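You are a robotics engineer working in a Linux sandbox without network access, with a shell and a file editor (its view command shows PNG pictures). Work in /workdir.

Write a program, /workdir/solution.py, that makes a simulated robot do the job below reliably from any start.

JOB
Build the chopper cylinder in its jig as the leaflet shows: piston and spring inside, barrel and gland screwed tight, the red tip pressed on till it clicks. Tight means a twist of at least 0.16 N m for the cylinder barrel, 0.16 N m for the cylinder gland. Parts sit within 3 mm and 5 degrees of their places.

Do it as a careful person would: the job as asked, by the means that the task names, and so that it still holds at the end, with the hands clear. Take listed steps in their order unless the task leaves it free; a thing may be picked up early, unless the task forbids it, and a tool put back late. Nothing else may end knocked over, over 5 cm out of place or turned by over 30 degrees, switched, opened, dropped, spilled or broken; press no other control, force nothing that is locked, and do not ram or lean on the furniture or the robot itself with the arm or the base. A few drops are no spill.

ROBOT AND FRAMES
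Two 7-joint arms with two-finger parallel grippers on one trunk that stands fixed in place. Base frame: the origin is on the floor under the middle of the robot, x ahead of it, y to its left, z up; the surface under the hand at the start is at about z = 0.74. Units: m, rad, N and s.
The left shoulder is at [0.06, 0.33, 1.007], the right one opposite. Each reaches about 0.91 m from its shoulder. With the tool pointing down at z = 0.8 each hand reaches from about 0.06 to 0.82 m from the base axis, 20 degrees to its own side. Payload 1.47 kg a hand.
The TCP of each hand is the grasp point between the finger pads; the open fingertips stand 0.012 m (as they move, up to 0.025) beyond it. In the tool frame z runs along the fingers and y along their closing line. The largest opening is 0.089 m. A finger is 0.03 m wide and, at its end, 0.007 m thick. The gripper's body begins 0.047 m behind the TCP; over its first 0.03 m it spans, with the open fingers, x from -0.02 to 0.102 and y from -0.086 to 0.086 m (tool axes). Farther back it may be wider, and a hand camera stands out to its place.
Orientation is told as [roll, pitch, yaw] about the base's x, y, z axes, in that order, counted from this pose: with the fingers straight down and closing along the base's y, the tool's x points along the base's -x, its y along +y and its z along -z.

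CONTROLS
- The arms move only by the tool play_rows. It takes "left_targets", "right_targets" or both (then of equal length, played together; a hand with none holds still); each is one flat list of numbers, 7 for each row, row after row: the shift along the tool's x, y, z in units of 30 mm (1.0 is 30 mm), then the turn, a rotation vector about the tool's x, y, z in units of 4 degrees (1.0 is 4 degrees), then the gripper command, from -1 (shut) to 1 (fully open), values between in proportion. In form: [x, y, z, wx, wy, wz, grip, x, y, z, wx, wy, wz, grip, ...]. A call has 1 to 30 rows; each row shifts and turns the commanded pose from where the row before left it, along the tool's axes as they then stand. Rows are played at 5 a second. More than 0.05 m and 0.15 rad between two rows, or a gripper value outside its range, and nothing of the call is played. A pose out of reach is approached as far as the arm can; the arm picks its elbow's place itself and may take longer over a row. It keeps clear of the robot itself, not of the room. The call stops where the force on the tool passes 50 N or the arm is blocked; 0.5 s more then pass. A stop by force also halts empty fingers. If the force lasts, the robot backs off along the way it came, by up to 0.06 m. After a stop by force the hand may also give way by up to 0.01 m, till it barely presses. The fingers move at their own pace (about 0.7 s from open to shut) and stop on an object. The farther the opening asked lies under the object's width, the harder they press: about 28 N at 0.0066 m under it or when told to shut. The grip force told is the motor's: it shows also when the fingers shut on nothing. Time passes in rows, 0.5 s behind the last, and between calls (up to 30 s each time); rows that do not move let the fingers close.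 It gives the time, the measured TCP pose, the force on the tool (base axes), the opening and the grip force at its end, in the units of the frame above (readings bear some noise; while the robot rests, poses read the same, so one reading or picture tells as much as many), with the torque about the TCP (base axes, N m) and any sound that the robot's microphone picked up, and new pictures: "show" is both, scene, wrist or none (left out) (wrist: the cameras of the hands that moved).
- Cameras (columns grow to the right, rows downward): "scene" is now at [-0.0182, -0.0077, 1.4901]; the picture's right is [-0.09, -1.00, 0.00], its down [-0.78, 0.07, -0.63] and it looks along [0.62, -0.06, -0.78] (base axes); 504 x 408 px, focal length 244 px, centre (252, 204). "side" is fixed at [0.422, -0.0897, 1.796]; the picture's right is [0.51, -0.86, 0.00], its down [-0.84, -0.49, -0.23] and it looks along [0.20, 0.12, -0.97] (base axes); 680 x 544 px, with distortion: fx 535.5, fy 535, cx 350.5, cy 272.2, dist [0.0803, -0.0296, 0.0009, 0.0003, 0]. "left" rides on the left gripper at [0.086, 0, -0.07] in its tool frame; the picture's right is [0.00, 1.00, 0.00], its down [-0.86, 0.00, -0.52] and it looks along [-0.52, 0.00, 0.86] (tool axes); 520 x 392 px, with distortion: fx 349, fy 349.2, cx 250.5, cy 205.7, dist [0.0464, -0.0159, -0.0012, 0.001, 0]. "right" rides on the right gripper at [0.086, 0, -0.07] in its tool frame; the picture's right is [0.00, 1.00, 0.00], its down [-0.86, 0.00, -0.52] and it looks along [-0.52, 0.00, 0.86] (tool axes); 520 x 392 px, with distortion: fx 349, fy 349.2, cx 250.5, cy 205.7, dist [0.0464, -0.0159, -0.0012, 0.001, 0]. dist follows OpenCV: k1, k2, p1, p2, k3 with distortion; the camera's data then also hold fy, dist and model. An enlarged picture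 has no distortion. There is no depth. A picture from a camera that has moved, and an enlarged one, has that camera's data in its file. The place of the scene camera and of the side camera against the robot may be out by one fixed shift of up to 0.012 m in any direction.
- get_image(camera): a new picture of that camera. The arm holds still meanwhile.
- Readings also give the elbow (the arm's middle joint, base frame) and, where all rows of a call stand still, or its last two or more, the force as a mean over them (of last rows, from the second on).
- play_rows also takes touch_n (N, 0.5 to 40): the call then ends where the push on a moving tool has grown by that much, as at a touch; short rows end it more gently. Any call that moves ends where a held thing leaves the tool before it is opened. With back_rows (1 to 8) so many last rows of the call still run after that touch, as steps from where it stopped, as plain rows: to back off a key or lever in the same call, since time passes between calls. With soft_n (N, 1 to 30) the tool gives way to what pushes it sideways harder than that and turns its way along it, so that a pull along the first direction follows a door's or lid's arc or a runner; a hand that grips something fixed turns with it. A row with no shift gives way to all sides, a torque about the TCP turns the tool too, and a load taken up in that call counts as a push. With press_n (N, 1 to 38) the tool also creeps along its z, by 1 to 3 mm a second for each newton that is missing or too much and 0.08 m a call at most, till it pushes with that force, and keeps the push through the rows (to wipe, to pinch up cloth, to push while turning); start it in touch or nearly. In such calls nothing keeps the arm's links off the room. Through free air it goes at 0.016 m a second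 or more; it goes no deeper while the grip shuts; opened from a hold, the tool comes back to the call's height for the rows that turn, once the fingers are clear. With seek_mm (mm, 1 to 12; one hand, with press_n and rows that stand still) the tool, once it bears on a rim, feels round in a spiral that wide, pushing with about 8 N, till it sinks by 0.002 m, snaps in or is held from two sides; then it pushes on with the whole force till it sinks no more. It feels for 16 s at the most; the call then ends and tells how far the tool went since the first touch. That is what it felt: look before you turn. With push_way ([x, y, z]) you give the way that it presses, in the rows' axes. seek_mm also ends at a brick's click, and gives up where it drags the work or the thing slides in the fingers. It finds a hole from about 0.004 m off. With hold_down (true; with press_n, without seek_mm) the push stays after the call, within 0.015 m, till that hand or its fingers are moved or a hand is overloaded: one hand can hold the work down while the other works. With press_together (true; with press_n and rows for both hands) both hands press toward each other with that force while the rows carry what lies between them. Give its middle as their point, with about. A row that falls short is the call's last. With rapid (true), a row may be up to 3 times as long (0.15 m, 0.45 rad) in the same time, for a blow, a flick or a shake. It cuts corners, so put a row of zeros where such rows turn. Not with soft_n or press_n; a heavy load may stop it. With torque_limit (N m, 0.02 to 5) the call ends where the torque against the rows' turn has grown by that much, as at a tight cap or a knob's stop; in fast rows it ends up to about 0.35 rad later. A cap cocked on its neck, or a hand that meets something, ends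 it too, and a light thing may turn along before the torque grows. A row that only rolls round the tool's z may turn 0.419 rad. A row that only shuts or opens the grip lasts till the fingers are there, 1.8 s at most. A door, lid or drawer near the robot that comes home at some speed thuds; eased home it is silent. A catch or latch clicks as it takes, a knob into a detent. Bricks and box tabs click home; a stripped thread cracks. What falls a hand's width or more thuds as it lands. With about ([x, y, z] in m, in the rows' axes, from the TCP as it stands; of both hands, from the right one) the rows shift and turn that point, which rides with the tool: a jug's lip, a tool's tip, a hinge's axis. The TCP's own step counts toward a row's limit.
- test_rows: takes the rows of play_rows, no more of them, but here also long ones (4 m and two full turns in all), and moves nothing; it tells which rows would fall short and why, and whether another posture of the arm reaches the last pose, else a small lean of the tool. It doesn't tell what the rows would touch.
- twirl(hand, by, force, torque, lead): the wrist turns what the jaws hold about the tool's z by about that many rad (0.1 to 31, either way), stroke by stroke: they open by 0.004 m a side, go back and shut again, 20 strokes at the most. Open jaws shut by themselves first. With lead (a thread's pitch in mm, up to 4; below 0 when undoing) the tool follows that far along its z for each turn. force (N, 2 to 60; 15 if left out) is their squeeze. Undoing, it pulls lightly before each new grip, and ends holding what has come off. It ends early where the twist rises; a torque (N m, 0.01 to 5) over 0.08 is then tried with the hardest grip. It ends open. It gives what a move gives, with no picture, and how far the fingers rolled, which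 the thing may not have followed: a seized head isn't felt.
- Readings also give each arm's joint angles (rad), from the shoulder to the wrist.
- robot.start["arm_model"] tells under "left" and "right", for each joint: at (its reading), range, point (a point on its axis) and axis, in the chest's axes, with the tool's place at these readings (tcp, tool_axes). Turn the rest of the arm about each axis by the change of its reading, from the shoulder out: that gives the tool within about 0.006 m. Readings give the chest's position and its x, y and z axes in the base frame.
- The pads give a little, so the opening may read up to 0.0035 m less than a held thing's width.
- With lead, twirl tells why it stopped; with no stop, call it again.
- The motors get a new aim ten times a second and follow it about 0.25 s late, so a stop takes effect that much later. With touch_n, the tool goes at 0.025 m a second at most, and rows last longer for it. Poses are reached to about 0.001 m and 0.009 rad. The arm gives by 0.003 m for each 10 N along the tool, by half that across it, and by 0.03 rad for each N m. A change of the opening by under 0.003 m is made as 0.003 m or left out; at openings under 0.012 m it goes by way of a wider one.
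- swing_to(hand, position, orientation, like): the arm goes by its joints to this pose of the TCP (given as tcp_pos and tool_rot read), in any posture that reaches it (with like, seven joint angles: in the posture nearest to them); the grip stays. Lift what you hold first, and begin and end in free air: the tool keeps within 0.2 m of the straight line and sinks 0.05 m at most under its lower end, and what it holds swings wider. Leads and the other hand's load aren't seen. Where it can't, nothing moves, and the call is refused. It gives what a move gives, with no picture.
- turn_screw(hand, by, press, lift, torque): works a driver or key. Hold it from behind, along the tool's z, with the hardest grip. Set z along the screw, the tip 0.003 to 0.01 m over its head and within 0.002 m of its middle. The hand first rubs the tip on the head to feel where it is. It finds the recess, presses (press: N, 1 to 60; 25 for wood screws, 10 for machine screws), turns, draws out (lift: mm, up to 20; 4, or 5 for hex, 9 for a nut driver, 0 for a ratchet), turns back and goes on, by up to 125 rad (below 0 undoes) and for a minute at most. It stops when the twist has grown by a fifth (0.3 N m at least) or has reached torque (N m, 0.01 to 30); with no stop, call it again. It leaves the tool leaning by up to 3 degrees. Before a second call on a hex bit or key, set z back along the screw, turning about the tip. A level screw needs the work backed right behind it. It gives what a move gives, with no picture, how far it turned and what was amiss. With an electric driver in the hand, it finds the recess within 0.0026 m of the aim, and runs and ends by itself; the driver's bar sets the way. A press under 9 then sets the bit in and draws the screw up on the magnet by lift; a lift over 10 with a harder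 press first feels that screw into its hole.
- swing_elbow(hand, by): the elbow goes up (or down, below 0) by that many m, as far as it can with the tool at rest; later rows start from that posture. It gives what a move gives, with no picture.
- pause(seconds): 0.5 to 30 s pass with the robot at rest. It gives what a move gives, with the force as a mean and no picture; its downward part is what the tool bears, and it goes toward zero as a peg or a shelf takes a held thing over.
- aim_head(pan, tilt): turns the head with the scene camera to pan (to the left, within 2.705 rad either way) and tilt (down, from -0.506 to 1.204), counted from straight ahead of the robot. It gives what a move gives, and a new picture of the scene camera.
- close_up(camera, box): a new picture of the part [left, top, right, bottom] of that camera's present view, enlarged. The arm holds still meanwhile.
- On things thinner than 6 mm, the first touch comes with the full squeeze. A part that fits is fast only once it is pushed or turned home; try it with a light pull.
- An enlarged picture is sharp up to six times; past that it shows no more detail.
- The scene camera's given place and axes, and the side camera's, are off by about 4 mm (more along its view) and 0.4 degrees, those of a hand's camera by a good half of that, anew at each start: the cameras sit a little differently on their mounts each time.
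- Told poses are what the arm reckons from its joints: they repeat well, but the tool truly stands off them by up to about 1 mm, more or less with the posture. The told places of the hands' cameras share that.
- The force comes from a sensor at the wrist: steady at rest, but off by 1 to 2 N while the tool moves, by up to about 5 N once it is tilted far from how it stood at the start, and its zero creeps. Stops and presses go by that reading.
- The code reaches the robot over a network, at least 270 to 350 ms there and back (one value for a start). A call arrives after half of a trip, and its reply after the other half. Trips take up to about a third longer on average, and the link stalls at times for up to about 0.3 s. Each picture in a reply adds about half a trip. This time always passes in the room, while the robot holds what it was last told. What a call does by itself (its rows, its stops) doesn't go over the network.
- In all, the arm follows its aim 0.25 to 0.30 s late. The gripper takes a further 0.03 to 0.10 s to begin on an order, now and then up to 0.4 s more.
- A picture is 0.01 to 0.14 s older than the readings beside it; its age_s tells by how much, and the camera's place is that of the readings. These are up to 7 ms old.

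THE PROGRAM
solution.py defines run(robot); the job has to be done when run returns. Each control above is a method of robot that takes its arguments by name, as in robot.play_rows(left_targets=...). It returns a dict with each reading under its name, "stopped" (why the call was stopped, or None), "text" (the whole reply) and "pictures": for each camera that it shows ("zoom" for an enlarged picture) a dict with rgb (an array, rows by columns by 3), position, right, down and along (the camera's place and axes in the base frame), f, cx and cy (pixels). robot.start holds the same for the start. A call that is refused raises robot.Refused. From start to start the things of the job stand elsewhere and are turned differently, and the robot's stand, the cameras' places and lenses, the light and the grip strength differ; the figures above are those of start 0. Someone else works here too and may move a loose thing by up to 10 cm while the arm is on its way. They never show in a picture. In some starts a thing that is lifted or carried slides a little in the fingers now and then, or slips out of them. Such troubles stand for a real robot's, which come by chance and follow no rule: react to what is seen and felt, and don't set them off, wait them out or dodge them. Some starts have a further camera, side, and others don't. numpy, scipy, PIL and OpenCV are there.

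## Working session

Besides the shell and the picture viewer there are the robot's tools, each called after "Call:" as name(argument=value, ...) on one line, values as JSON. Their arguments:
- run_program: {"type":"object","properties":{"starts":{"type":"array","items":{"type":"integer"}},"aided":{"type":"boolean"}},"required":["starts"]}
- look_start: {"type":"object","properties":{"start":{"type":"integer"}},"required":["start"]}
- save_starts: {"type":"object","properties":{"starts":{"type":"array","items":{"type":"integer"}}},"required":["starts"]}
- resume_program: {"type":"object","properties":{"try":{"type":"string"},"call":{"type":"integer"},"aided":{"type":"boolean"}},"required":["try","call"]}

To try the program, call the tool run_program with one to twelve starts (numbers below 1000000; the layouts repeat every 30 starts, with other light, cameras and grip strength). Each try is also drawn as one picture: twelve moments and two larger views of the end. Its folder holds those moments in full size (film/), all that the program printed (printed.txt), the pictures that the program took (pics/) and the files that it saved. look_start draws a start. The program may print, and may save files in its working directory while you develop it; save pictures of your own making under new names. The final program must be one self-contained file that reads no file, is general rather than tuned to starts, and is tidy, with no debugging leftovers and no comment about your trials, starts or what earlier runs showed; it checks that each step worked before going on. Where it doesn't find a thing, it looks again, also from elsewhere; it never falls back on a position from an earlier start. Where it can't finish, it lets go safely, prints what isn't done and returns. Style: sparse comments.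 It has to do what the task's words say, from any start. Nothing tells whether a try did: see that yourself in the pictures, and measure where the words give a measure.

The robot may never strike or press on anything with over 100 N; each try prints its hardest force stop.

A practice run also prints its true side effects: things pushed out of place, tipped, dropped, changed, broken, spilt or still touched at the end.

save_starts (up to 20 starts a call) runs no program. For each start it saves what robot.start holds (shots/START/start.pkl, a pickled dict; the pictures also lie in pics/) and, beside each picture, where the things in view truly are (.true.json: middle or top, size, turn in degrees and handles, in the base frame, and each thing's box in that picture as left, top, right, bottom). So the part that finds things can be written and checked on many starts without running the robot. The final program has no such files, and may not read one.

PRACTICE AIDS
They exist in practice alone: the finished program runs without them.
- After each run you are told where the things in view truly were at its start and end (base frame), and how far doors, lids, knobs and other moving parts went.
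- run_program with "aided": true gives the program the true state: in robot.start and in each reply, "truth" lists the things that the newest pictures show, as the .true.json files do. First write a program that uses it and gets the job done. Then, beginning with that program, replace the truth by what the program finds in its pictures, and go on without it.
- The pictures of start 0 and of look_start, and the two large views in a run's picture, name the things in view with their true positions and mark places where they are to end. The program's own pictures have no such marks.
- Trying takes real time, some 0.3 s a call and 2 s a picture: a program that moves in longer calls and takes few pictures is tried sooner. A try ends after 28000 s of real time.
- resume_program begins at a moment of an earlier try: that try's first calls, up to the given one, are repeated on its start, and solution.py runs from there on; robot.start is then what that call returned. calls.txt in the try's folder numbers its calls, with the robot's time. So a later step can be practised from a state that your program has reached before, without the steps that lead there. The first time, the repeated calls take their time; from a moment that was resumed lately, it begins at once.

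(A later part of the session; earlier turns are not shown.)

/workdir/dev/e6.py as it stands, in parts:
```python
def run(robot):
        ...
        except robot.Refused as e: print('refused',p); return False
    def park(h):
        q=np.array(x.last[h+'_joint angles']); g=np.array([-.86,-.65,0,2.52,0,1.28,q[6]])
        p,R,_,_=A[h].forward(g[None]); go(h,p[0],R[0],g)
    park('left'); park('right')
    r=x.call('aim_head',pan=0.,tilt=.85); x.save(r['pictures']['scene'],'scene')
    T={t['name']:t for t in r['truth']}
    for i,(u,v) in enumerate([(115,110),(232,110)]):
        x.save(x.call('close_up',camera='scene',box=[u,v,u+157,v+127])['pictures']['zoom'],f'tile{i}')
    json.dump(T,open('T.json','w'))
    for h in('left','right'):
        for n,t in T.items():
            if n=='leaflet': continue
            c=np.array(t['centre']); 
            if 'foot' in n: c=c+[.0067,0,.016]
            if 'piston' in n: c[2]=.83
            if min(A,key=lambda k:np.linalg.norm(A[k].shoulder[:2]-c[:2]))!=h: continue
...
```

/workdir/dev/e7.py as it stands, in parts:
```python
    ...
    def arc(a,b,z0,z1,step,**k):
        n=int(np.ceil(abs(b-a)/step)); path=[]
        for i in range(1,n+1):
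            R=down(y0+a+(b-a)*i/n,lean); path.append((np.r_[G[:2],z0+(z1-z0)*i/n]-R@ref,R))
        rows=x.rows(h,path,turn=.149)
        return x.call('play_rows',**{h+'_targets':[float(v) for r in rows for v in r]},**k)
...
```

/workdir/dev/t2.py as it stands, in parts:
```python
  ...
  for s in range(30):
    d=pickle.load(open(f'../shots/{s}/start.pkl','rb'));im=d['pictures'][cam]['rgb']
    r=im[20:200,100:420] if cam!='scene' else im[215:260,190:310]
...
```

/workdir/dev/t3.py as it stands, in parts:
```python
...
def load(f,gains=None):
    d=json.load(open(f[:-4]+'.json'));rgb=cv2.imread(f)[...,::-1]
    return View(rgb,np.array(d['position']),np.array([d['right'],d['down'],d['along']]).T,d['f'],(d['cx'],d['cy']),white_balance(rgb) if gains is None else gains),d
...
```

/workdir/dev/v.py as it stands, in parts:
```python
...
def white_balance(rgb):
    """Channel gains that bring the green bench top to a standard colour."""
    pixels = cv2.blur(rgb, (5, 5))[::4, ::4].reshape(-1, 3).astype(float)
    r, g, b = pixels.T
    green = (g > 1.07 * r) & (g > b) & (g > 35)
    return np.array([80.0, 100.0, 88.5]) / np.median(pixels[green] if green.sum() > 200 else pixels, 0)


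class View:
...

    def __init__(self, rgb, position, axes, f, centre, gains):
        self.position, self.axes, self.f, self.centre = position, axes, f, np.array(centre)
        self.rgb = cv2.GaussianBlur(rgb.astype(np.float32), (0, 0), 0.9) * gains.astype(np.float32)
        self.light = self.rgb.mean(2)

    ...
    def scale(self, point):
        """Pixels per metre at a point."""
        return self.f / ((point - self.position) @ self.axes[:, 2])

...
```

```bash
mkdir -p /workdir/src; cd /workdir/src
cat > 1_geometry.py <<'EOF'
"""Builds the chopper cylinder in its jig: barrel, piston, spring, gland, tip."""
from collections import namedtuple
from itertools import product

import cv2
import numpy as np
from scipy.optimize import least_squares
from scipy.spatial.transform import Rotation

UP = np.array([0.0, 0.0, 1.0])
TOOL_DOWN = np.diag([-1.0, 1.0, -1.0])
TABLE = 0.74
BOSS_TOP = TABLE + 0.044
SAFE = TABLE + 0.12
OPEN = 0.0888
PITCH = 0.0015
TWIST_NEEDED, TWIST_AIMED = 0.16, 0.25

Pose = namedtuple("Pose", "base axis")
Part = namedtuple("Part", "height solid outline colour width bare waist rim seat home")

# solid: (radius, from, to) cylinders along the axis. outline: (radius, height) rings that bound the colour.
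# width: across the grip. bare: length left free under the fingers. waist: where it is taken when it lies.
# rim, seat, home: height of its base over the boss as it enters, as it is let go, and in the end.
PARTS = {
    "barrel": Part(0.070, [(0.020, 0, 0.070)], [(0.0198, 0.0005), (0.0198, 0.0695)],
                   "blue", 0.040, 0.044, 0.035, 0.0, -0.005, -0.010),
    "piston": Part(0.104, [(0.0155, 0, 0.014), (0.006, 0.014, 0.104)], [(0.0156, 0.0095), (0.0156, 0.0135)],
                   "yellow", 0.012, 0.078, 0.045, 0.060, 0.0, 0.0),
    "spring": Part(0.036, [(0.014, 0, 0.036)], [(0.0139, 0.0012), (0.0139, 0.0348)],
                   "yellow", 0.028, 0.018, 0.018, 0.104, 0.045, 0.014),
    "gland": Part(0.0255, [(0.0155, 0, 0.008), (0.022, 0.008, 0.0255)], [(0.0217, 0.015), (0.0217, 0.022)],
                  "grey", 0.0424, 0.007, 0.015, 0.104, 0.057, 0.052),
    "tip": Part(0.018, [(0.011, 0, 0.018)], [(0.0109, 0.0017), (0.0109, 0.0153), (0.0101, 0.0172), (0.0082, 0.018)],
                "red", 0.022, 0.003, 0.009, 0.104, 0.100, 0.094),
}
REVERSIBLE = ("barrel", "spring")
SEAL = [(0.0091, 0.0255)]
BOSS = [(0.0155, -0.010), (0.0155, -0.0015), (0.0140, 0.0)]
# Half length, half width and top of the jig's plate and of the clamped foot.
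JIG = [(0.064, 0.042, TABLE + 0.017), (0.037, 0.042, TABLE + 0.036)]


class Trouble(Exception):
    """A step did not work out."""


def turn(vector):
    return Rotation.from_rotvec(vector).as_matrix()


def rotvec(matrix):
    return Rotation.from_matrix(matrix).as_rotvec()


def unit(v):
    return v / np.linalg.norm(v)


def heading(angle):
    return np.array([np.cos(angle), np.sin(angle), 0.0])


def tool_axes(yaw, lean=0.0):
    """Tool pointing down and leaning toward yaw; a positive lean lowers the hand's camera."""
    return turn(UP * yaw) @ turn([0.0, -lean, 0.0]) @ TOOL_DOWN


YAWS = np.linspace(0, 2 * np.pi, 24, endpoint=False)
COMPASS = np.array([heading(a)[:2] for a in np.linspace(0, 2 * np.pi, 48, endpoint=False)])


def ring_points(rings, pose):
    a = unit(np.cross(pose.axis, [0.31, 0.57, 0.76]))
    circle = COMPASS @ np.array([a, np.cross(pose.axis, a)])
    return np.vstack([pose.base + z * pose.axis + r * circle for r, z in rings])


def solid_rings(name):
    return [(r, z) for r, low, high in PARTS[name].solid for z in (low, high)]


def middle(name, pose):
    return pose.base + pose.axis * PARTS[name].height / 2


def reversed_pose(name, pose):
    return Pose(pose.base + pose.axis * PARTS[name].height, -pose.axis)


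def resting(name, xy, axis):
    """The pose of a part on the bench top with its middle over xy."""
    base = np.r_[xy, 0.0] - axis * PARTS[name].height / 2
    lowest = min(z * axis[2] - r * np.hypot(*axis[:2]) for r, z in solid_rings(name))
    return Pose(np.r_[base[:2], TABLE - lowest], axis)


def stance(pose):
    return "upright" if pose.axis[2] > 0.7 else "inverted" if pose.axis[2] < -0.7 else "lying"


def in_tool(pose, p, R):
    """A part's pose in the tool frame once the jaws have centred it."""
    return Pose((pose.base - p) @ R * [1, 0, 1], unit(pose.axis @ R * [1, 0, 1]))


def upright_lean(held):
    """The lean of the tool at which a held part stands upright."""
    return np.arctan2(-held.axis[0], -held.axis[2])


def finger_reach(opening):
    """How far the fingertips stand beyond the TCP; they move on an arc."""
    return np.sqrt(0.055 ** 2 - (opening / 2 - 0.009) ** 2) - 0.030


def hand_spheres(opening):
    """Spheres (x, y, z, radius) in the tool frame that cover fingers, body, camera and wrist."""
    tip, half = finger_reach(opening), opening / 2
    balls = []
    for side in (-1, 1):
        for x in (-0.0125, 0.0, 0.0125):
            balls += [(x, side * (half + y), tip - z, r) for y, z, r in
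                      ((0.0035, 0.003, 0.003), (0.005, 0.013, 0.005), (0.007, 0.025, 0.007))]
        for x in (-0.008, 0.008):
            balls += [(x, side * (half + 0.011), tip - 0.042, 0.013), (x, side * (half + 0.018), tip - 0.062, 0.018)]
        balls += [(0, side * (half / 2 + 0.043), -0.068, 0.024), (0, side * 0.025, -0.10, 0.042)]
        balls += [(x, side * 0.009, z, 0.010) for x in (0.078, 0.096) for z in (-0.066, -0.088)]
    balls += [(0, 0, -0.065, 0.018), (0.06, 0, -0.115, 0.016)]
    balls += [(0, 0, z, 0.048) for z in (-0.14, -0.18, -0.22, -0.26)]
    return np.array(balls)


def part_spheres(name, pose):
    balls = []
    for r, low, high in PARTS[name].solid:
        inset = min(0.7 * r, (high - low) / 2)
        for z in np.linspace(low + inset, high - inset, 1 + int((high - low) / 0.02)):
            balls.append((*(pose.base + z * pose.axis), 1.1 * r))
    return np.array(balls)


class Arm:
    """Kinematics of one arm; every method takes and gives a batch."""

    def __init__(self, model, chest):
        self.at = np.array(model["at"])
        self.limits = np.array(model["range"])
        self.points = np.array(model["point"]) + chest
        self.axes = np.array([unit(np.array(a)) for a in model["axis"]])
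        self.tcp = np.array(model["tcp"]) + chest
        self.tool = Rotation.from_matrix(np.array(model["tool_axes"]).T).as_matrix()
        self.shoulder = self.points[0]

    def forward(self, q):
        n = len(q)
        R, t = np.tile(np.eye(3), (n, 1, 1)), np.zeros((n, 3))
        points, axes = np.empty((n, 7, 3)), np.empty((n, 7, 3))
        for i in range(7):
            points[:, i], axes[:, i] = R @ self.points[i] + t, R @ self.axes[i]
            R = R @ turn(np.outer(q[:, i] - self.at[i], self.axes[i]))
            t = points[:, i] - R @ self.points[i]
        return R @ self.tcp + t, R @ self.tool, points, axes

    def seed(self, p, R):
        """Elbow-up postures that face the given tool poses."""
        out = p - 0.2 * R[:, :, 2] - self.shoulder
        q = np.tile([0.0, 0.3, 0.0, 1.8, 0.0, 1.0, 0.0], (len(p), 1))
        q[:, 0] = np.arctan2(out[:, 1], out[:, 0]) * self.axes[0, 2]
        _, now, _, axes = self.forward(q)
        a, b = now[:, :, 1], R[:, :, 1]
        q[:, 6] = np.arctan2(np.sum(np.cross(a, b) * axes[:, 6], 1), np.sum(a * b, 1))
        return q

    def inverse(self, p, R, q=None):
        """Joint angles for tool poses, and a cost that is infinite where the arm can't work."""
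        q = self.seed(p, R) if q is None else q.copy()
        pull = np.array([0, 0, 1e-4, 0, 0.6e-4, 0, 0])
        for _ in range(30):
            at, axes_now, points, axes = self.forward(q)
            error = np.hstack([p - at, 0.3 * rotvec(R @ axes_now.transpose(0, 2, 1))])
            Jt = np.concatenate([np.cross(axes, at[:, None] - points), 0.3 * axes], 2)
            A = Jt @ Jt.transpose(0, 2, 1) + np.diag(pull + 3e-4)
            step = np.linalg.solve(A, Jt @ error[:, :, None] - (pull * q)[:, :, None])[:, :, 0]
            q += step * np.minimum(1, 0.4 / (np.abs(step).max(1, keepdims=True) + 1e-9))
        q[:, 6] = (q[:, 6] + np.pi) % (2 * np.pi) - np.pi
        room = np.minimum(q - self.limits[:, 0], self.limits[:, 1] - q).min(1)
        stretch = np.linalg.norm(points[:, 4] - self.shoulder, axis=1)
        elbow_up = points[:, 3, 2] > (self.shoulder[2] + points[:, 4, 2]) / 2
        good = (np.linalg.norm(error, axis=1) < 0.002) & (room > 0.2) & (stretch < 0.642) & elbow_up
        cost = (np.maximum(0, stretch - 0.625) / 0.017) ** 2 + 2 * np.maximum(0, 0.5 - room)
        cost += 0.5 * q[:, 2] ** 2 + 0.3 * q[:, 4] ** 2
        return q, np.where(good, cost, np.inf)

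    def spheres(self, q, balls):
        """Centres and radii of the spheres that cover the forearm and the given tool-frame spheres."""
        p, R, points, _ = self.forward(q)
        hand = p[:, None] + balls[:, :3] @ R.transpose(0, 2, 1)
        elbow, wrist, flange = points[:, 3], points[:, 4], p - 0.25 * R[:, :, 2]
        links = [wrist + (elbow - wrist) * s for s in (0, 0.2, 0.4, 0.6, 0.8, 1)] + [(wrist + flange) / 2]
        return np.concatenate([hand, np.stack(links, 1)], 1), np.r_[balls[:, 3], [0.055] * 4, 0.07, 0.07, 0.055]


EOF
cat > 2_vision.py <<'EOF'
def disc(radius):
    size = 2 * max(1, int(round(radius))) + 1
    return cv2.getStructuringElement(cv2.MORPH_ELLIPSE, (size, size))


def opened(mask, radius):
    return cv2.morphologyEx(mask.astype(np.uint8), cv2.MORPH_OPEN, disc(radius)) > 0


def blobs(mask, smallest, bridge=0.0):
    """Convex outlines of the patches in a mask, largest first; gaps up to twice bridge are spanned."""
    mask = mask.astype(np.uint8)
    count, labels = cv2.connectedComponents(cv2.dilate(mask, disc(bridge)) if bridge else mask)
    labels[mask == 0] = 0
    sizes = np.bincount(labels[mask > 0], minlength=count)
    return [cv2.convexHull(cv2.findNonZero((labels == i).astype(np.uint8)))[:, 0].astype(float)
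            for i in np.argsort(-sizes)[:24] if sizes[i] >= max(smallest, 8)]


def centre_of(hull):
    return (hull.min(0) + hull.max(0)) / 2


def white_balance(rgb):
    """Channel gains that bring the green bench top to a standard colour."""
    pixels = cv2.blur(rgb, (5, 5))[::4, ::4].reshape(-1, 3).astype(float)
    r, g, b = pixels.T
    green = (g > 1.07 * r) & (g > b) & (g > 35)
    return np.array([80.0, 100.0, 88.5]) / np.median(pixels[green] if green.sum() > 200 else pixels, 0)


class Lens(namedtuple("Lens", "position axes f centre")):
    """A pinhole camera; the columns of axes are the picture's right, down and line of sight."""

    @classmethod
    def of(cls, picture):
        axes = np.array([picture["right"], picture["down"], picture["along"]]).T
        return cls(np.array(picture["position"]), axes, picture["f"], np.array([picture["cx"], picture["cy"]]))

    def corrected(self, error):
        return self._replace(position=self.position + self.axes @ error[:3], axes=self.axes @ turn(error[3:]))

    def matrix(self):
        return np.array([[self.f, 0, self.centre[0]], [0, self.f, self.centre[1]], [0, 0, 1]]) @ self.axes.T

    def project(self, points):
        local = (points - self.position) @ self.axes
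        return self.centre + self.f * local[..., :2] / np.maximum(local[..., 2:], 1e-3)

    def on_plane(self, pixel, z):
        ray = self.axes @ np.r_[(pixel - self.centre) / self.f, 1.0]
        return self.position + ray * (z - self.position[2]) / min(ray[2], -1e-3)

    def scale(self, point):
        """Pixels per metre at a point."""
        return self.f / max((point - self.position) @ self.axes[:, 2], 0.02)

    def misfit(self, hull, rings, pose):
        """How far an outline lies outside a body's, in millimetres, in each direction of the picture."""
        model = self.project(ring_points(rings, pose))
        return 1000 * ((hull @ COMPASS.T).max(0) + 0.3 - (model @ COMPASS.T).max(0)) / self.scale(pose.base)

    def fit(self, hull, rings, pose_of, guess, stiffness=0.0):
        """The mean misfit and the pose_of(parameters) that match an outline best."""
        guess = np.array(guess, float)
        grain = max(0.3, 700 / self.scale(pose_of(guess).base))

        def residual(step):
            return np.r_[self.misfit(hull, rings, pose_of(guess + step)), stiffness * step]

        step = least_squares(residual, 0 * guess, loss="soft_l1", f_scale=grain, x_scale="jac", max_nfev=25).x
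        pose = pose_of(guess + step)
        return np.abs(self.misfit(hull, rings, pose)).mean(), pose


class View:
    """A colour-balanced picture with its lens."""

    def __init__(self, rgb, lens, gains):
        self.lens = lens
        rgb = cv2.GaussianBlur(rgb.astype(np.float32), (0, 0), 0.9) * gains.astype(np.float32)
        self.light = rgb.mean(2)
        r, g, b = np.moveaxis(np.log(rgb + 6), 2, 0)
        green = (g - (r + b) / 2 > 0.085) & (g - r > 0.07) & (b - g < 0.1)
        self.masks = {
            "green": green,
            "blue": (b - g > 0.20) & (b - r > 0.45),
            "red": (r - g > 0.45) & (r - b > 0.45) & (g - b < 0.35),
            "yellow": (g - b > 0.50) & (r - g > -0.08),
            "grey": ~green & (np.abs(r - g) < 0.2) & (np.abs(b - g) < 0.2),
        }

    def cover(self, points, margin=0.0):
        """The pixels that the convex body of some points hides, with a margin in metres."""
        hull = cv2.convexHull(np.clip(self.lens.project(points), -5000, 5000).astype(np.int32))
        mask = cv2.fillConvexPoly(np.zeros(self.light.shape, np.uint8), hull, 1)
        if margin > 0:
            cv2.polylines(mask, [hull], True, 1, max(1, int(2 * margin * self.lens.scale(points.mean(0)))))
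        return mask > 0

    def sample(self, image, points):
        pixels = self.lens.project(points.reshape(1, -1, 3)).astype(np.float32)
        return cv2.remap(image.astype(np.float32), pixels, None, cv2.INTER_LINEAR)[0]

    def patches(self, name, allowed, near):
        """Outlines of the patches in a part's colour."""
        part, scale = PARTS[name], self.lens.scale(near)
        mask = self.masks[part.colour] & allowed
        if name == "gland":
            mask = opened(mask & (self.light > 70), 0.002 * scale)
        return blobs(mask, (0.009 * scale) ** 2, 0.0025 * scale if name in REVERSIBLE else 0)

    def boss(self, near):
        """Outline and top centre of the light disc on the black foot, or None."""
        found = []
        scale = self.lens.scale(near)
        for hull in blobs(opened(self.masks["grey"] & (self.light > 85), 0.002 * scale), (0.02 * scale) ** 2):
            guess = self.lens.on_plane(centre_of(hull), BOSS_TOP - 0.004)[:2]
            misfit, pose = self.lens.fit(hull, BOSS, lambda x: Pose(np.r_[x, BOSS_TOP], UP), guess)
            around = self.sample(self.light, ring_points([(0.0225, -0.010)], pose))
            if misfit < 2.0 and np.percentile(around, 65) < 70:
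                found.append((misfit, hull, pose.base))
        return min(found, key=lambda f: f[0])[1:] if found else None

    def seal(self, pose):
        """Outline of the dark ring on top of a gland that stands near this pose, or None."""
        top = self.cover(ring_points([(0.017, 0.024)], pose))
        if top.sum() < 50:
            return None
        dark = top & (self.light < 0.5 * np.percentile(self.light[top], 80))
        found = blobs(dark, (0.008 * self.lens.scale(pose.base)) ** 2)
        return found[0] if found else None

    def explain(self, name, hull):
        """The misfit and the resting pose of a part that explain an outline best."""
        part = PARTS[name]
        xy = self.lens.on_plane(centre_of(hull), TABLE + np.mean([z for _, z in part.outline]))[:2]
        fits = [self.lens.fit(hull, part.outline, lambda x: resting(name, x, UP), xy)]
        if name in REVERSIBLE:
            xy = self.lens.on_plane(centre_of(hull), TABLE + part.width / 2)[:2]

            def lying(x):
                return resting(name, x[:2], heading(x[2]))

            guess = min((np.r_[xy, a] for a in YAWS[:12]),
                        key=lambda x: np.abs(self.lens.misfit(hull, part.outline, lying(x))).mean())
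            fits.append(self.lens.fit(hull, part.outline, lying, guess))
        return min(fits, key=lambda f: f[0])


class Camera:
    """Takes undistorted, enlarged pictures and keeps what is known of its mount."""

    def __init__(self, link, name):
        picture = link.readings["pictures"][name]
        self.link, self.name = link, name
        self.size = np.array(picture["rgb"].shape[1::-1])
        self.gains = white_balance(picture["rgb"])
        self.error = np.zeros(6)

    def shoot(self, pixels=None):
        """The picture and told lens of a box around some pixels, or of the whole view."""
        low, high = np.zeros(2), self.size
        if pixels is not None:
            span = self.size * np.clip((np.ptp(pixels, axis=0) / self.size).max(), 1 / 6, 1)
            low = np.clip(centre_of(pixels) - span / 2, 0, self.size - span)
            high = low + span
        box = [int(round(v)) for v in (*low, *high)]
        picture = self.link.call("close_up", camera=self.name, box=box)["pictures"]["zoom"]
        return picture["rgb"], Lens.of(picture)

    def view(self, pixels=None):
        rgb, lens = self.shoot(pixels)
        if pixels is None:
            self.gains = white_balance(rgb)
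        return View(rgb, lens.corrected(self.error), self.gains)


class Bench:
    """What stands where: the jig, the parts, and big things such as the leaflet."""

    NEAR, FAR, SIDE, GRAIN = 0.22, 1.10, 0.56, 0.00125

    def __init__(self):
        self.parts, self.built = {}, []
        self.boss = self.jig_axes = self.map = self.walls = self.top = None

    def stitch(self, shots, shift):
        """One straight-down view of the bench top from several pictures taken at one place."""
        position = shots[0][1].position
        axes = np.array([[0.0, -1, 0], [-1, 0, 0], [0, 0, -1]])
        centre = np.array([self.SIDE - position[1], self.FAR - position[0]]) / self.GRAIN
        lens = Lens(position + shift, axes, (position[2] - TABLE) / self.GRAIN, centre)
        size = (int(2 * self.SIDE / self.GRAIN), int((self.FAR - self.NEAR) / self.GRAIN))
        rgb = np.zeros((size[1], size[0], 3), np.uint8)
        for tile, tile_lens in shots:
            warp = lens.matrix() @ np.linalg.inv(tile_lens.matrix())
            cv2.warpPerspective(tile, warp, size, rgb, borderMode=cv2.BORDER_TRANSPARENT)
        return View(rgb, lens, white_balance(rgb))

    def chart(self, view):
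        """Maps the distance to big things at the back and to the edges of the bench top."""
        solid = ~view.masks["green"]
        big = cv2.dilate(opened(solid, 0.05 / self.GRAIN).astype(np.uint8), disc(0.03 / self.GRAIN)) > 0
        big = opened(big & solid & ~self.jig_cover(view, 0.02), 0.01 / self.GRAIN).astype(np.uint8)
        big[[0, -1]] = 1
        self.top = cv2.distanceTransform(1 - big, cv2.DIST_L2, 5) * self.GRAIN
        big[int((self.FAR - 0.5) / self.GRAIN):] = 0
        outside, inside = (cv2.distanceTransform(m, cv2.DIST_L2, 5) for m in (1 - big, big))
        self.map, self.walls = view.lens, (outside - inside) * self.GRAIN

    def place_jig(self, view, boss):
        """Turns the jig's plate about the boss till it matches the picture."""
        grid = np.array(list(product(np.linspace(-0.06, 0.06, 25), np.linspace(-0.035, 0.035, 15), [-0.034])))
        turns = [turn(UP * a) for a in np.radians(np.arange(0, 180, 3))]
        green = [view.sample(view.masks["green"], boss + grid @ R.T).mean() for R in turns]
        self.boss, self.jig_axes = boss, turns[int(np.argmin(green))]

    def jig_cover(self, view, margin):
        cover = np.zeros(view.light.shape, bool)
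        for length, width, top in JIG:
            corners = np.array(list(product((-length, length), (-width, width), (TABLE, top))))
            cover |= view.cover(corners @ self.jig_axes.T + self.boss * [1, 1, 0], margin)
        return cover

    def lookup(self, chart, points):
        """The value of a chart under each point."""
        flat = np.concatenate([points[..., :2], np.full(points.shape[:-1] + (1,), TABLE)], -1)
        column, row = np.moveaxis(self.map.project(flat).astype(int), -1, 0)
        return chart[row.clip(0, chart.shape[0] - 1), column.clip(0, chart.shape[1] - 1)]

    def clearance(self, centres, radii, skip=()):
        """The smallest gap between each set of spheres and the things on the bench."""
        height = centres[..., 2] - TABLE
        gap = np.where(height < 1.2 * radii, -1.0, 1.0)
        if self.map is None:
            return gap.min(-1)
        # The leaflet leans back, so there is more room higher up.
        wall = self.lookup(self.walls, centres - 0.25 * height[..., None] * [1, 0, 0]) - 0.012
        gap = np.minimum(gap, np.maximum(wall, height - 0.28))
        local = np.abs((centres - self.boss) @ self.jig_axes)
        for length, width, top in JIG:
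            beyond = np.stack([local[..., 0] - length, local[..., 1] - width, centres[..., 2] - top], -1)
            gap = np.minimum(gap, np.linalg.norm(np.maximum(beyond, 0), axis=-1))
        for name, pose in self.parts.items():
            if name not in skip:
                offset = centres - pose.base
                along = offset @ pose.axis
                out = np.linalg.norm(offset - along[..., None] * pose.axis, axis=-1)
                for r, low, high in PARTS[name].solid:
                    ends = np.maximum(np.maximum(low - along, along - high), 0)
                    gap = np.minimum(gap, np.hypot(np.maximum(out - r, 0), ends))
        return (gap - radii).min(-1)

    def spot(self, view, name, near):
        """The pose of a loose part in a view, or None."""
        allowed = ~self.jig_cover(view, 0.004) if name == "gland" else np.ones(view.light.shape, bool)
        for built in self.built:
            if PARTS[built].colour == PARTS[name].colour:
                allowed &= ~view.cover(ring_points(solid_rings(built), self.parts[built]), 0.004)
        found = []
        for hull in view.patches(name, allowed, near):
            under = view.lens.on_plane(centre_of(hull), TABLE + 0.015)
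            size = np.ptp(hull, axis=0).max() / view.lens.scale(under)
            if 0.012 < size < 0.12 and self.lookup(self.walls, under) > 0:
                misfit, pose = view.explain(name, hull)
                if misfit < (2.8 if name == "gland" else 1.6):
                    found.append((misfit, pose))
        return min(found, key=lambda f: f[0])[1] if found else None


EOF
cat > 3_hand.py <<'EOF'
class Link:
    """Calls the robot and keeps its newest readings."""

    def __init__(self, robot):
        self.robot, self.readings = robot, dict(robot.start)

    def call(self, tool, **arguments):
        reply = getattr(self.robot, tool)(**arguments)
        self.readings.update(reply)
        return reply


class Hand:
    """One arm with its gripper and camera."""

    PARKED = np.array([-0.86, -0.65, 0.0, 2.52, 0.0, 1.28])

    def __init__(self, link, bench, side):
        start = link.readings
        self.link, self.bench, self.side = link, bench, side
        self.arm = Arm(start["arm_model"][side], np.array(start["chest position"]))
        self.camera = Camera(link, side)
        lens, (p, R) = Lens.of(start["pictures"][side]), self.pose()
        self.mount = lens._replace(position=(lens.position - p) @ R, axes=R.T @ lens.axes)
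        self.opening = OPEN
        self.part = self.held = self.boss = None
        self.heard = ""

    def read(self, what):
        return np.array(self.link.readings[f"{self.side}_{what}"])

    def pose(self):
        return self.read("tcp_pos"), Rotation.from_euler("xyz", self.read("tool_rot")).as_matrix() @ TOOL_DOWN

    def joints(self):
        return self.read("joint angles")

    def holds(self, name):
        return abs(self.read("gripper_width") - PARTS[name].width + 0.001) < 0.0035

    def held_pose(self):
        p, R = self.pose()
        return Pose(p + R @ self.held.base, R @ self.held.axis)

    def view(self, points=None):
        """A picture from the hand's camera, enlarged around some points if they are given."""
        p, R = self.pose()
        return self.camera.view(None if points is None else self.mount.project((points - p) @ R))

    def act(self, tool, **arguments):
        """Runs one motion call and tells whether it was stopped."""
        reply = self.link.call(tool, **arguments)
        self.heard += "".join(line for line in reply["text"].splitlines() if "heard" in line)
        if self.part and not self.holds(self.part):
            name, self.bench.parts[self.part] = self.part, resting(self.part, self.pose()[0][:2], UP)
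            self.part = self.held = None
            raise Trouble(f"the {name} slipped out of the fingers")
        return bool(reply["stopped"])

    def row(self, shift=(0, 0, 0), spin=(0, 0, 0)):
        grip = np.clip(2 * self.opening / OPEN - 1, -1, 1)
        return [float(v) for v in (*np.divide(shift, 0.03), *np.degrees(spin) / 4, grip)]

    def rows(self, path, step=0.03):
        """Rows that lead from the present pose through the poses of a path."""
        (p, R), rows = self.pose(), []
        for goal, axes in path:
            spin = rotvec(R.T @ axes)
            n = int(max(np.linalg.norm(goal - p) / step, np.linalg.norm(spin) / 0.148)) + 1
            rows += [self.row((goal - p) @ R @ turn(spin * i / n) / n, spin / n) for i in range(n)]
            p, R = goal, axes
        return rows

    def play(self, rows, **guards):
        for first in range(0, len(rows), 30):
            if self.act("play_rows", **{f"{self.side}_targets": sum(rows[first:first + 30], [])}, **guards):
                return True
        return False

    def move(self, p, R=None, step=0.03, **guards):
        return self.play(self.rows([(p, self.pose()[1] if R is None else R)], step), **guards)

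    def settle(self, p, R, **guards):
        """Moves to a pose and corrects till the tool is really there."""
        for _ in range(4):
            if self.move(p, R, **guards):
                raise Trouble("the hand met something on its way")
            if np.linalg.norm(self.pose()[0] - p) < 0.0005:
                break
        if np.linalg.norm(self.pose()[0] - p) > 0.003:
            raise Trouble("the arm fell short")

    def jaws(self, opening):
        self.opening = min(opening, OPEN)
        self.play([self.row()])

    def press(self, force, rows=6, **options):
        """Pushes straight down, whatever the tool's lean."""
        way = [float(v) for v in -self.pose()[1][2]]
        self.play([self.row()] * rows, press_n=force, push_way=way, **options)

    def balls(self):
        if self.part:
            return np.vstack([hand_spheres(PARTS[self.part].width), part_spheres(self.part, self.held)])
        return hand_spheres(self.opening)

    def rate(self, tracks, axes, opening, skip=()):
        """For tracks of straight moves: the posture at the start of each, and a cost for reach and room."""
        balls = hand_spheres(opening)
        first, cost = self.arm.inverse(tracks[:, 0], axes)
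        q, gap = first.copy(), np.full(len(first), 1.0)
        for k in range(tracks.shape[1]):
            live = np.isfinite(cost)
            if not live.any():
                break
            after, more = self.arm.inverse(tracks[live, k], axes[live], q[live]) if k else (q[live], cost[live])
            for s in (0.25, 0.5, 0.75, 1.0) if k else (1.0,):
                spheres = self.arm.spheres(q[live] + s * (after - q[live]), balls)
                gap[live] = np.minimum(gap[live], self.bench.clearance(*spheres, skip))
            jump = np.abs(after - q[live]).max(1) > 1.0
            cost[live], q[live] = np.where(jump, np.inf, np.maximum(cost[live], more)), after
        return first, np.where(gap > 0.003, cost + 2 * np.maximum(0, 1 - gap / 0.025) ** 2, np.inf)

    def effort(self, q):
        far = np.abs(q - self.joints()).max(1)
        return 0.08 * far + 0.3 * (far > 0.25)

    def route(self, goal):
        """Postures that lead to a goal with room to spare; the shoulder lifts and the elbow folds as needed."""
        start, balls = self.joints(), self.balls()

        def gaps(q):
            return self.bench.clearance(*self.arm.spheres(q, balls))

        ends = gaps(np.array([start, goal]))
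        best = (-np.inf, None)
        detours = product((0.08, 0.16, 0.3, 0.5), (0, 0.25, 0.5), ((0.5,), (0.15, 0.85), (0, 1)))
        for lift, fold, shares in [(0, 0, ()), *detours]:
            stops = [start + s * (goal - start) + [0, -lift, 0, fold, 0, -0.5 * fold, 0] for s in shares] + [goal]
            if any((q > self.arm.limits[:, 1] - 0.05).any() for q in stops[:-1]):
                continue
            q = np.vstack([np.linspace(a, b, 25) for a, b in zip([start] + stops, stops)])
            p = self.arm.forward(q)[0]
            wanted = np.minimum(ends[0] + 0.2 * np.linalg.norm(p - p[0], axis=1),
                                ends[1] + 0.2 * np.linalg.norm(p - p[-1], axis=1)).clip(None, 0.03) - 0.003
            spare = (gaps(q) - wanted).min()
            if spare >= 0:
                return stops
            best = max(best, (spare, stops), key=lambda b: b[0])
        if best[0] < -0.018:
            raise Trouble("there is no clear way for the arm")
        return best[1]

    def swing(self, q, splits=3):
        p, R = (v[0] for v in self.arm.forward(q[None])[:2])
        angles = Rotation.from_matrix(R @ TOOL_DOWN).as_euler("xyz")
        try:
            stopped = self.act("swing_to", hand=self.side, position=p.tolist(), orientation=angles.tolist(),
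                               like=q.tolist())
        except self.link.robot.Refused:
            stopped = not splits and self.move(p, R)
            if splits:
                self.swing((self.joints() + q) / 2, splits - 1)
                self.swing(q, splits - 1)
        if stopped:
            raise Trouble("the arm was stopped on its way")

    def travel(self, goal):
        if np.abs(goal - self.joints()).max() > 0.02:
            for q in self.route(goal):
                self.swing(q)

    def park(self):
        if np.abs(self.joints()[:6] - self.PARKED).max() > 0.2:
            self.travel(np.r_[self.PARKED, np.clip(self.joints()[6], -2.0, 2.0)])


EOF
python3 - <<'EOF'
import pickle
s=pickle.load(open('/workdir/shots/0/start.pkl','rb')); print([k for k in s]); print({k:[kk for kk in v] for k,v in s['pictures'].items()})
EOF
grep -h -i -o "heard.*" /workdir/runs/*/printed.txt | cut -c1-120 | sort | uniq -c | sort -rn | head; grep -h -o "stop=stopped.*" /workdir/runs/*/printed.txt | sed 's/row [0-9]*//' | cut -c1-250 | sort | uniq -c | sort -rn | head -8
```

```text
['stopped', 'text', 'time', 'left_tcp_pos', 'left_tool_rot', 'left_contact_force', 'left_torque', 'left_gripper_width', 'left_gripper_force', 'left_joint angles', 'left_elbow', 'right_tcp_pos', 'right_tool_rot', 'right_contact_force', 'right_torque', 'right_gripper_width', 'right_gripper_force', 'right_joint angles', 'right_elbow', 'chest position', 'chest axes', 'head pan, tilt', 'pictures', 'arm_model']
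{'scene': ['position', 'right', 'down', 'along', 'f', 'cx', 'cy', 'age_s', 'rgb'], 'right': ['position', 'right', 'down', 'along', 'f', 'cx', 'cy', 'fy', 'dist', 'model', 'age_s', 'rgb'], 'left': ['position', 'right', 'down', 'along', 'f', 'cx', 'cy', 'fy', 'dist', 'model', 'age_s', 'rgb'], 'side': ['position', 'right', 'down', 'along', 'f', 'cx', 'cy', 'fy', 'dist', 'model', 'age_s', 'rgb']}
      1 heard: snap
      3 stop=stopped in  (left hand): the force on the tool changed by as much as was asked; the commanded pose now li 
      2 stop=stopped in  (right hand): the force on the tool changed by as much as was asked; the commanded pose now  
      1 stop=stopped in  (right hand): the torque grew by the amount asked; the commanded pose is now the measured on 
      1 stop=stopped in  (right hand): the force on the tool changed by as much as was asked; the commanded pose now l 
      1 stop=stopped in  (left hand): the force on the tool changed by as much as was asked; the commanded pose now lies on the row's line, as far along as the tool got stopped in row 7 (left hand): the force on the tool changed by as much as was asked; the 
      1 stop=stopped in  (left hand): the force on the tool changed by as much as was asked; the commanded pose now lies on the row's line, as far along as the tool got stopped in row 5 (left hand): the force on the tool changed by as much as was asked; the 
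      1 stop=stopped in  (left hand): the force on the tool changed by as much as was asked; the commanded pose now li stops so far: 1, the hardest at 72 N
```

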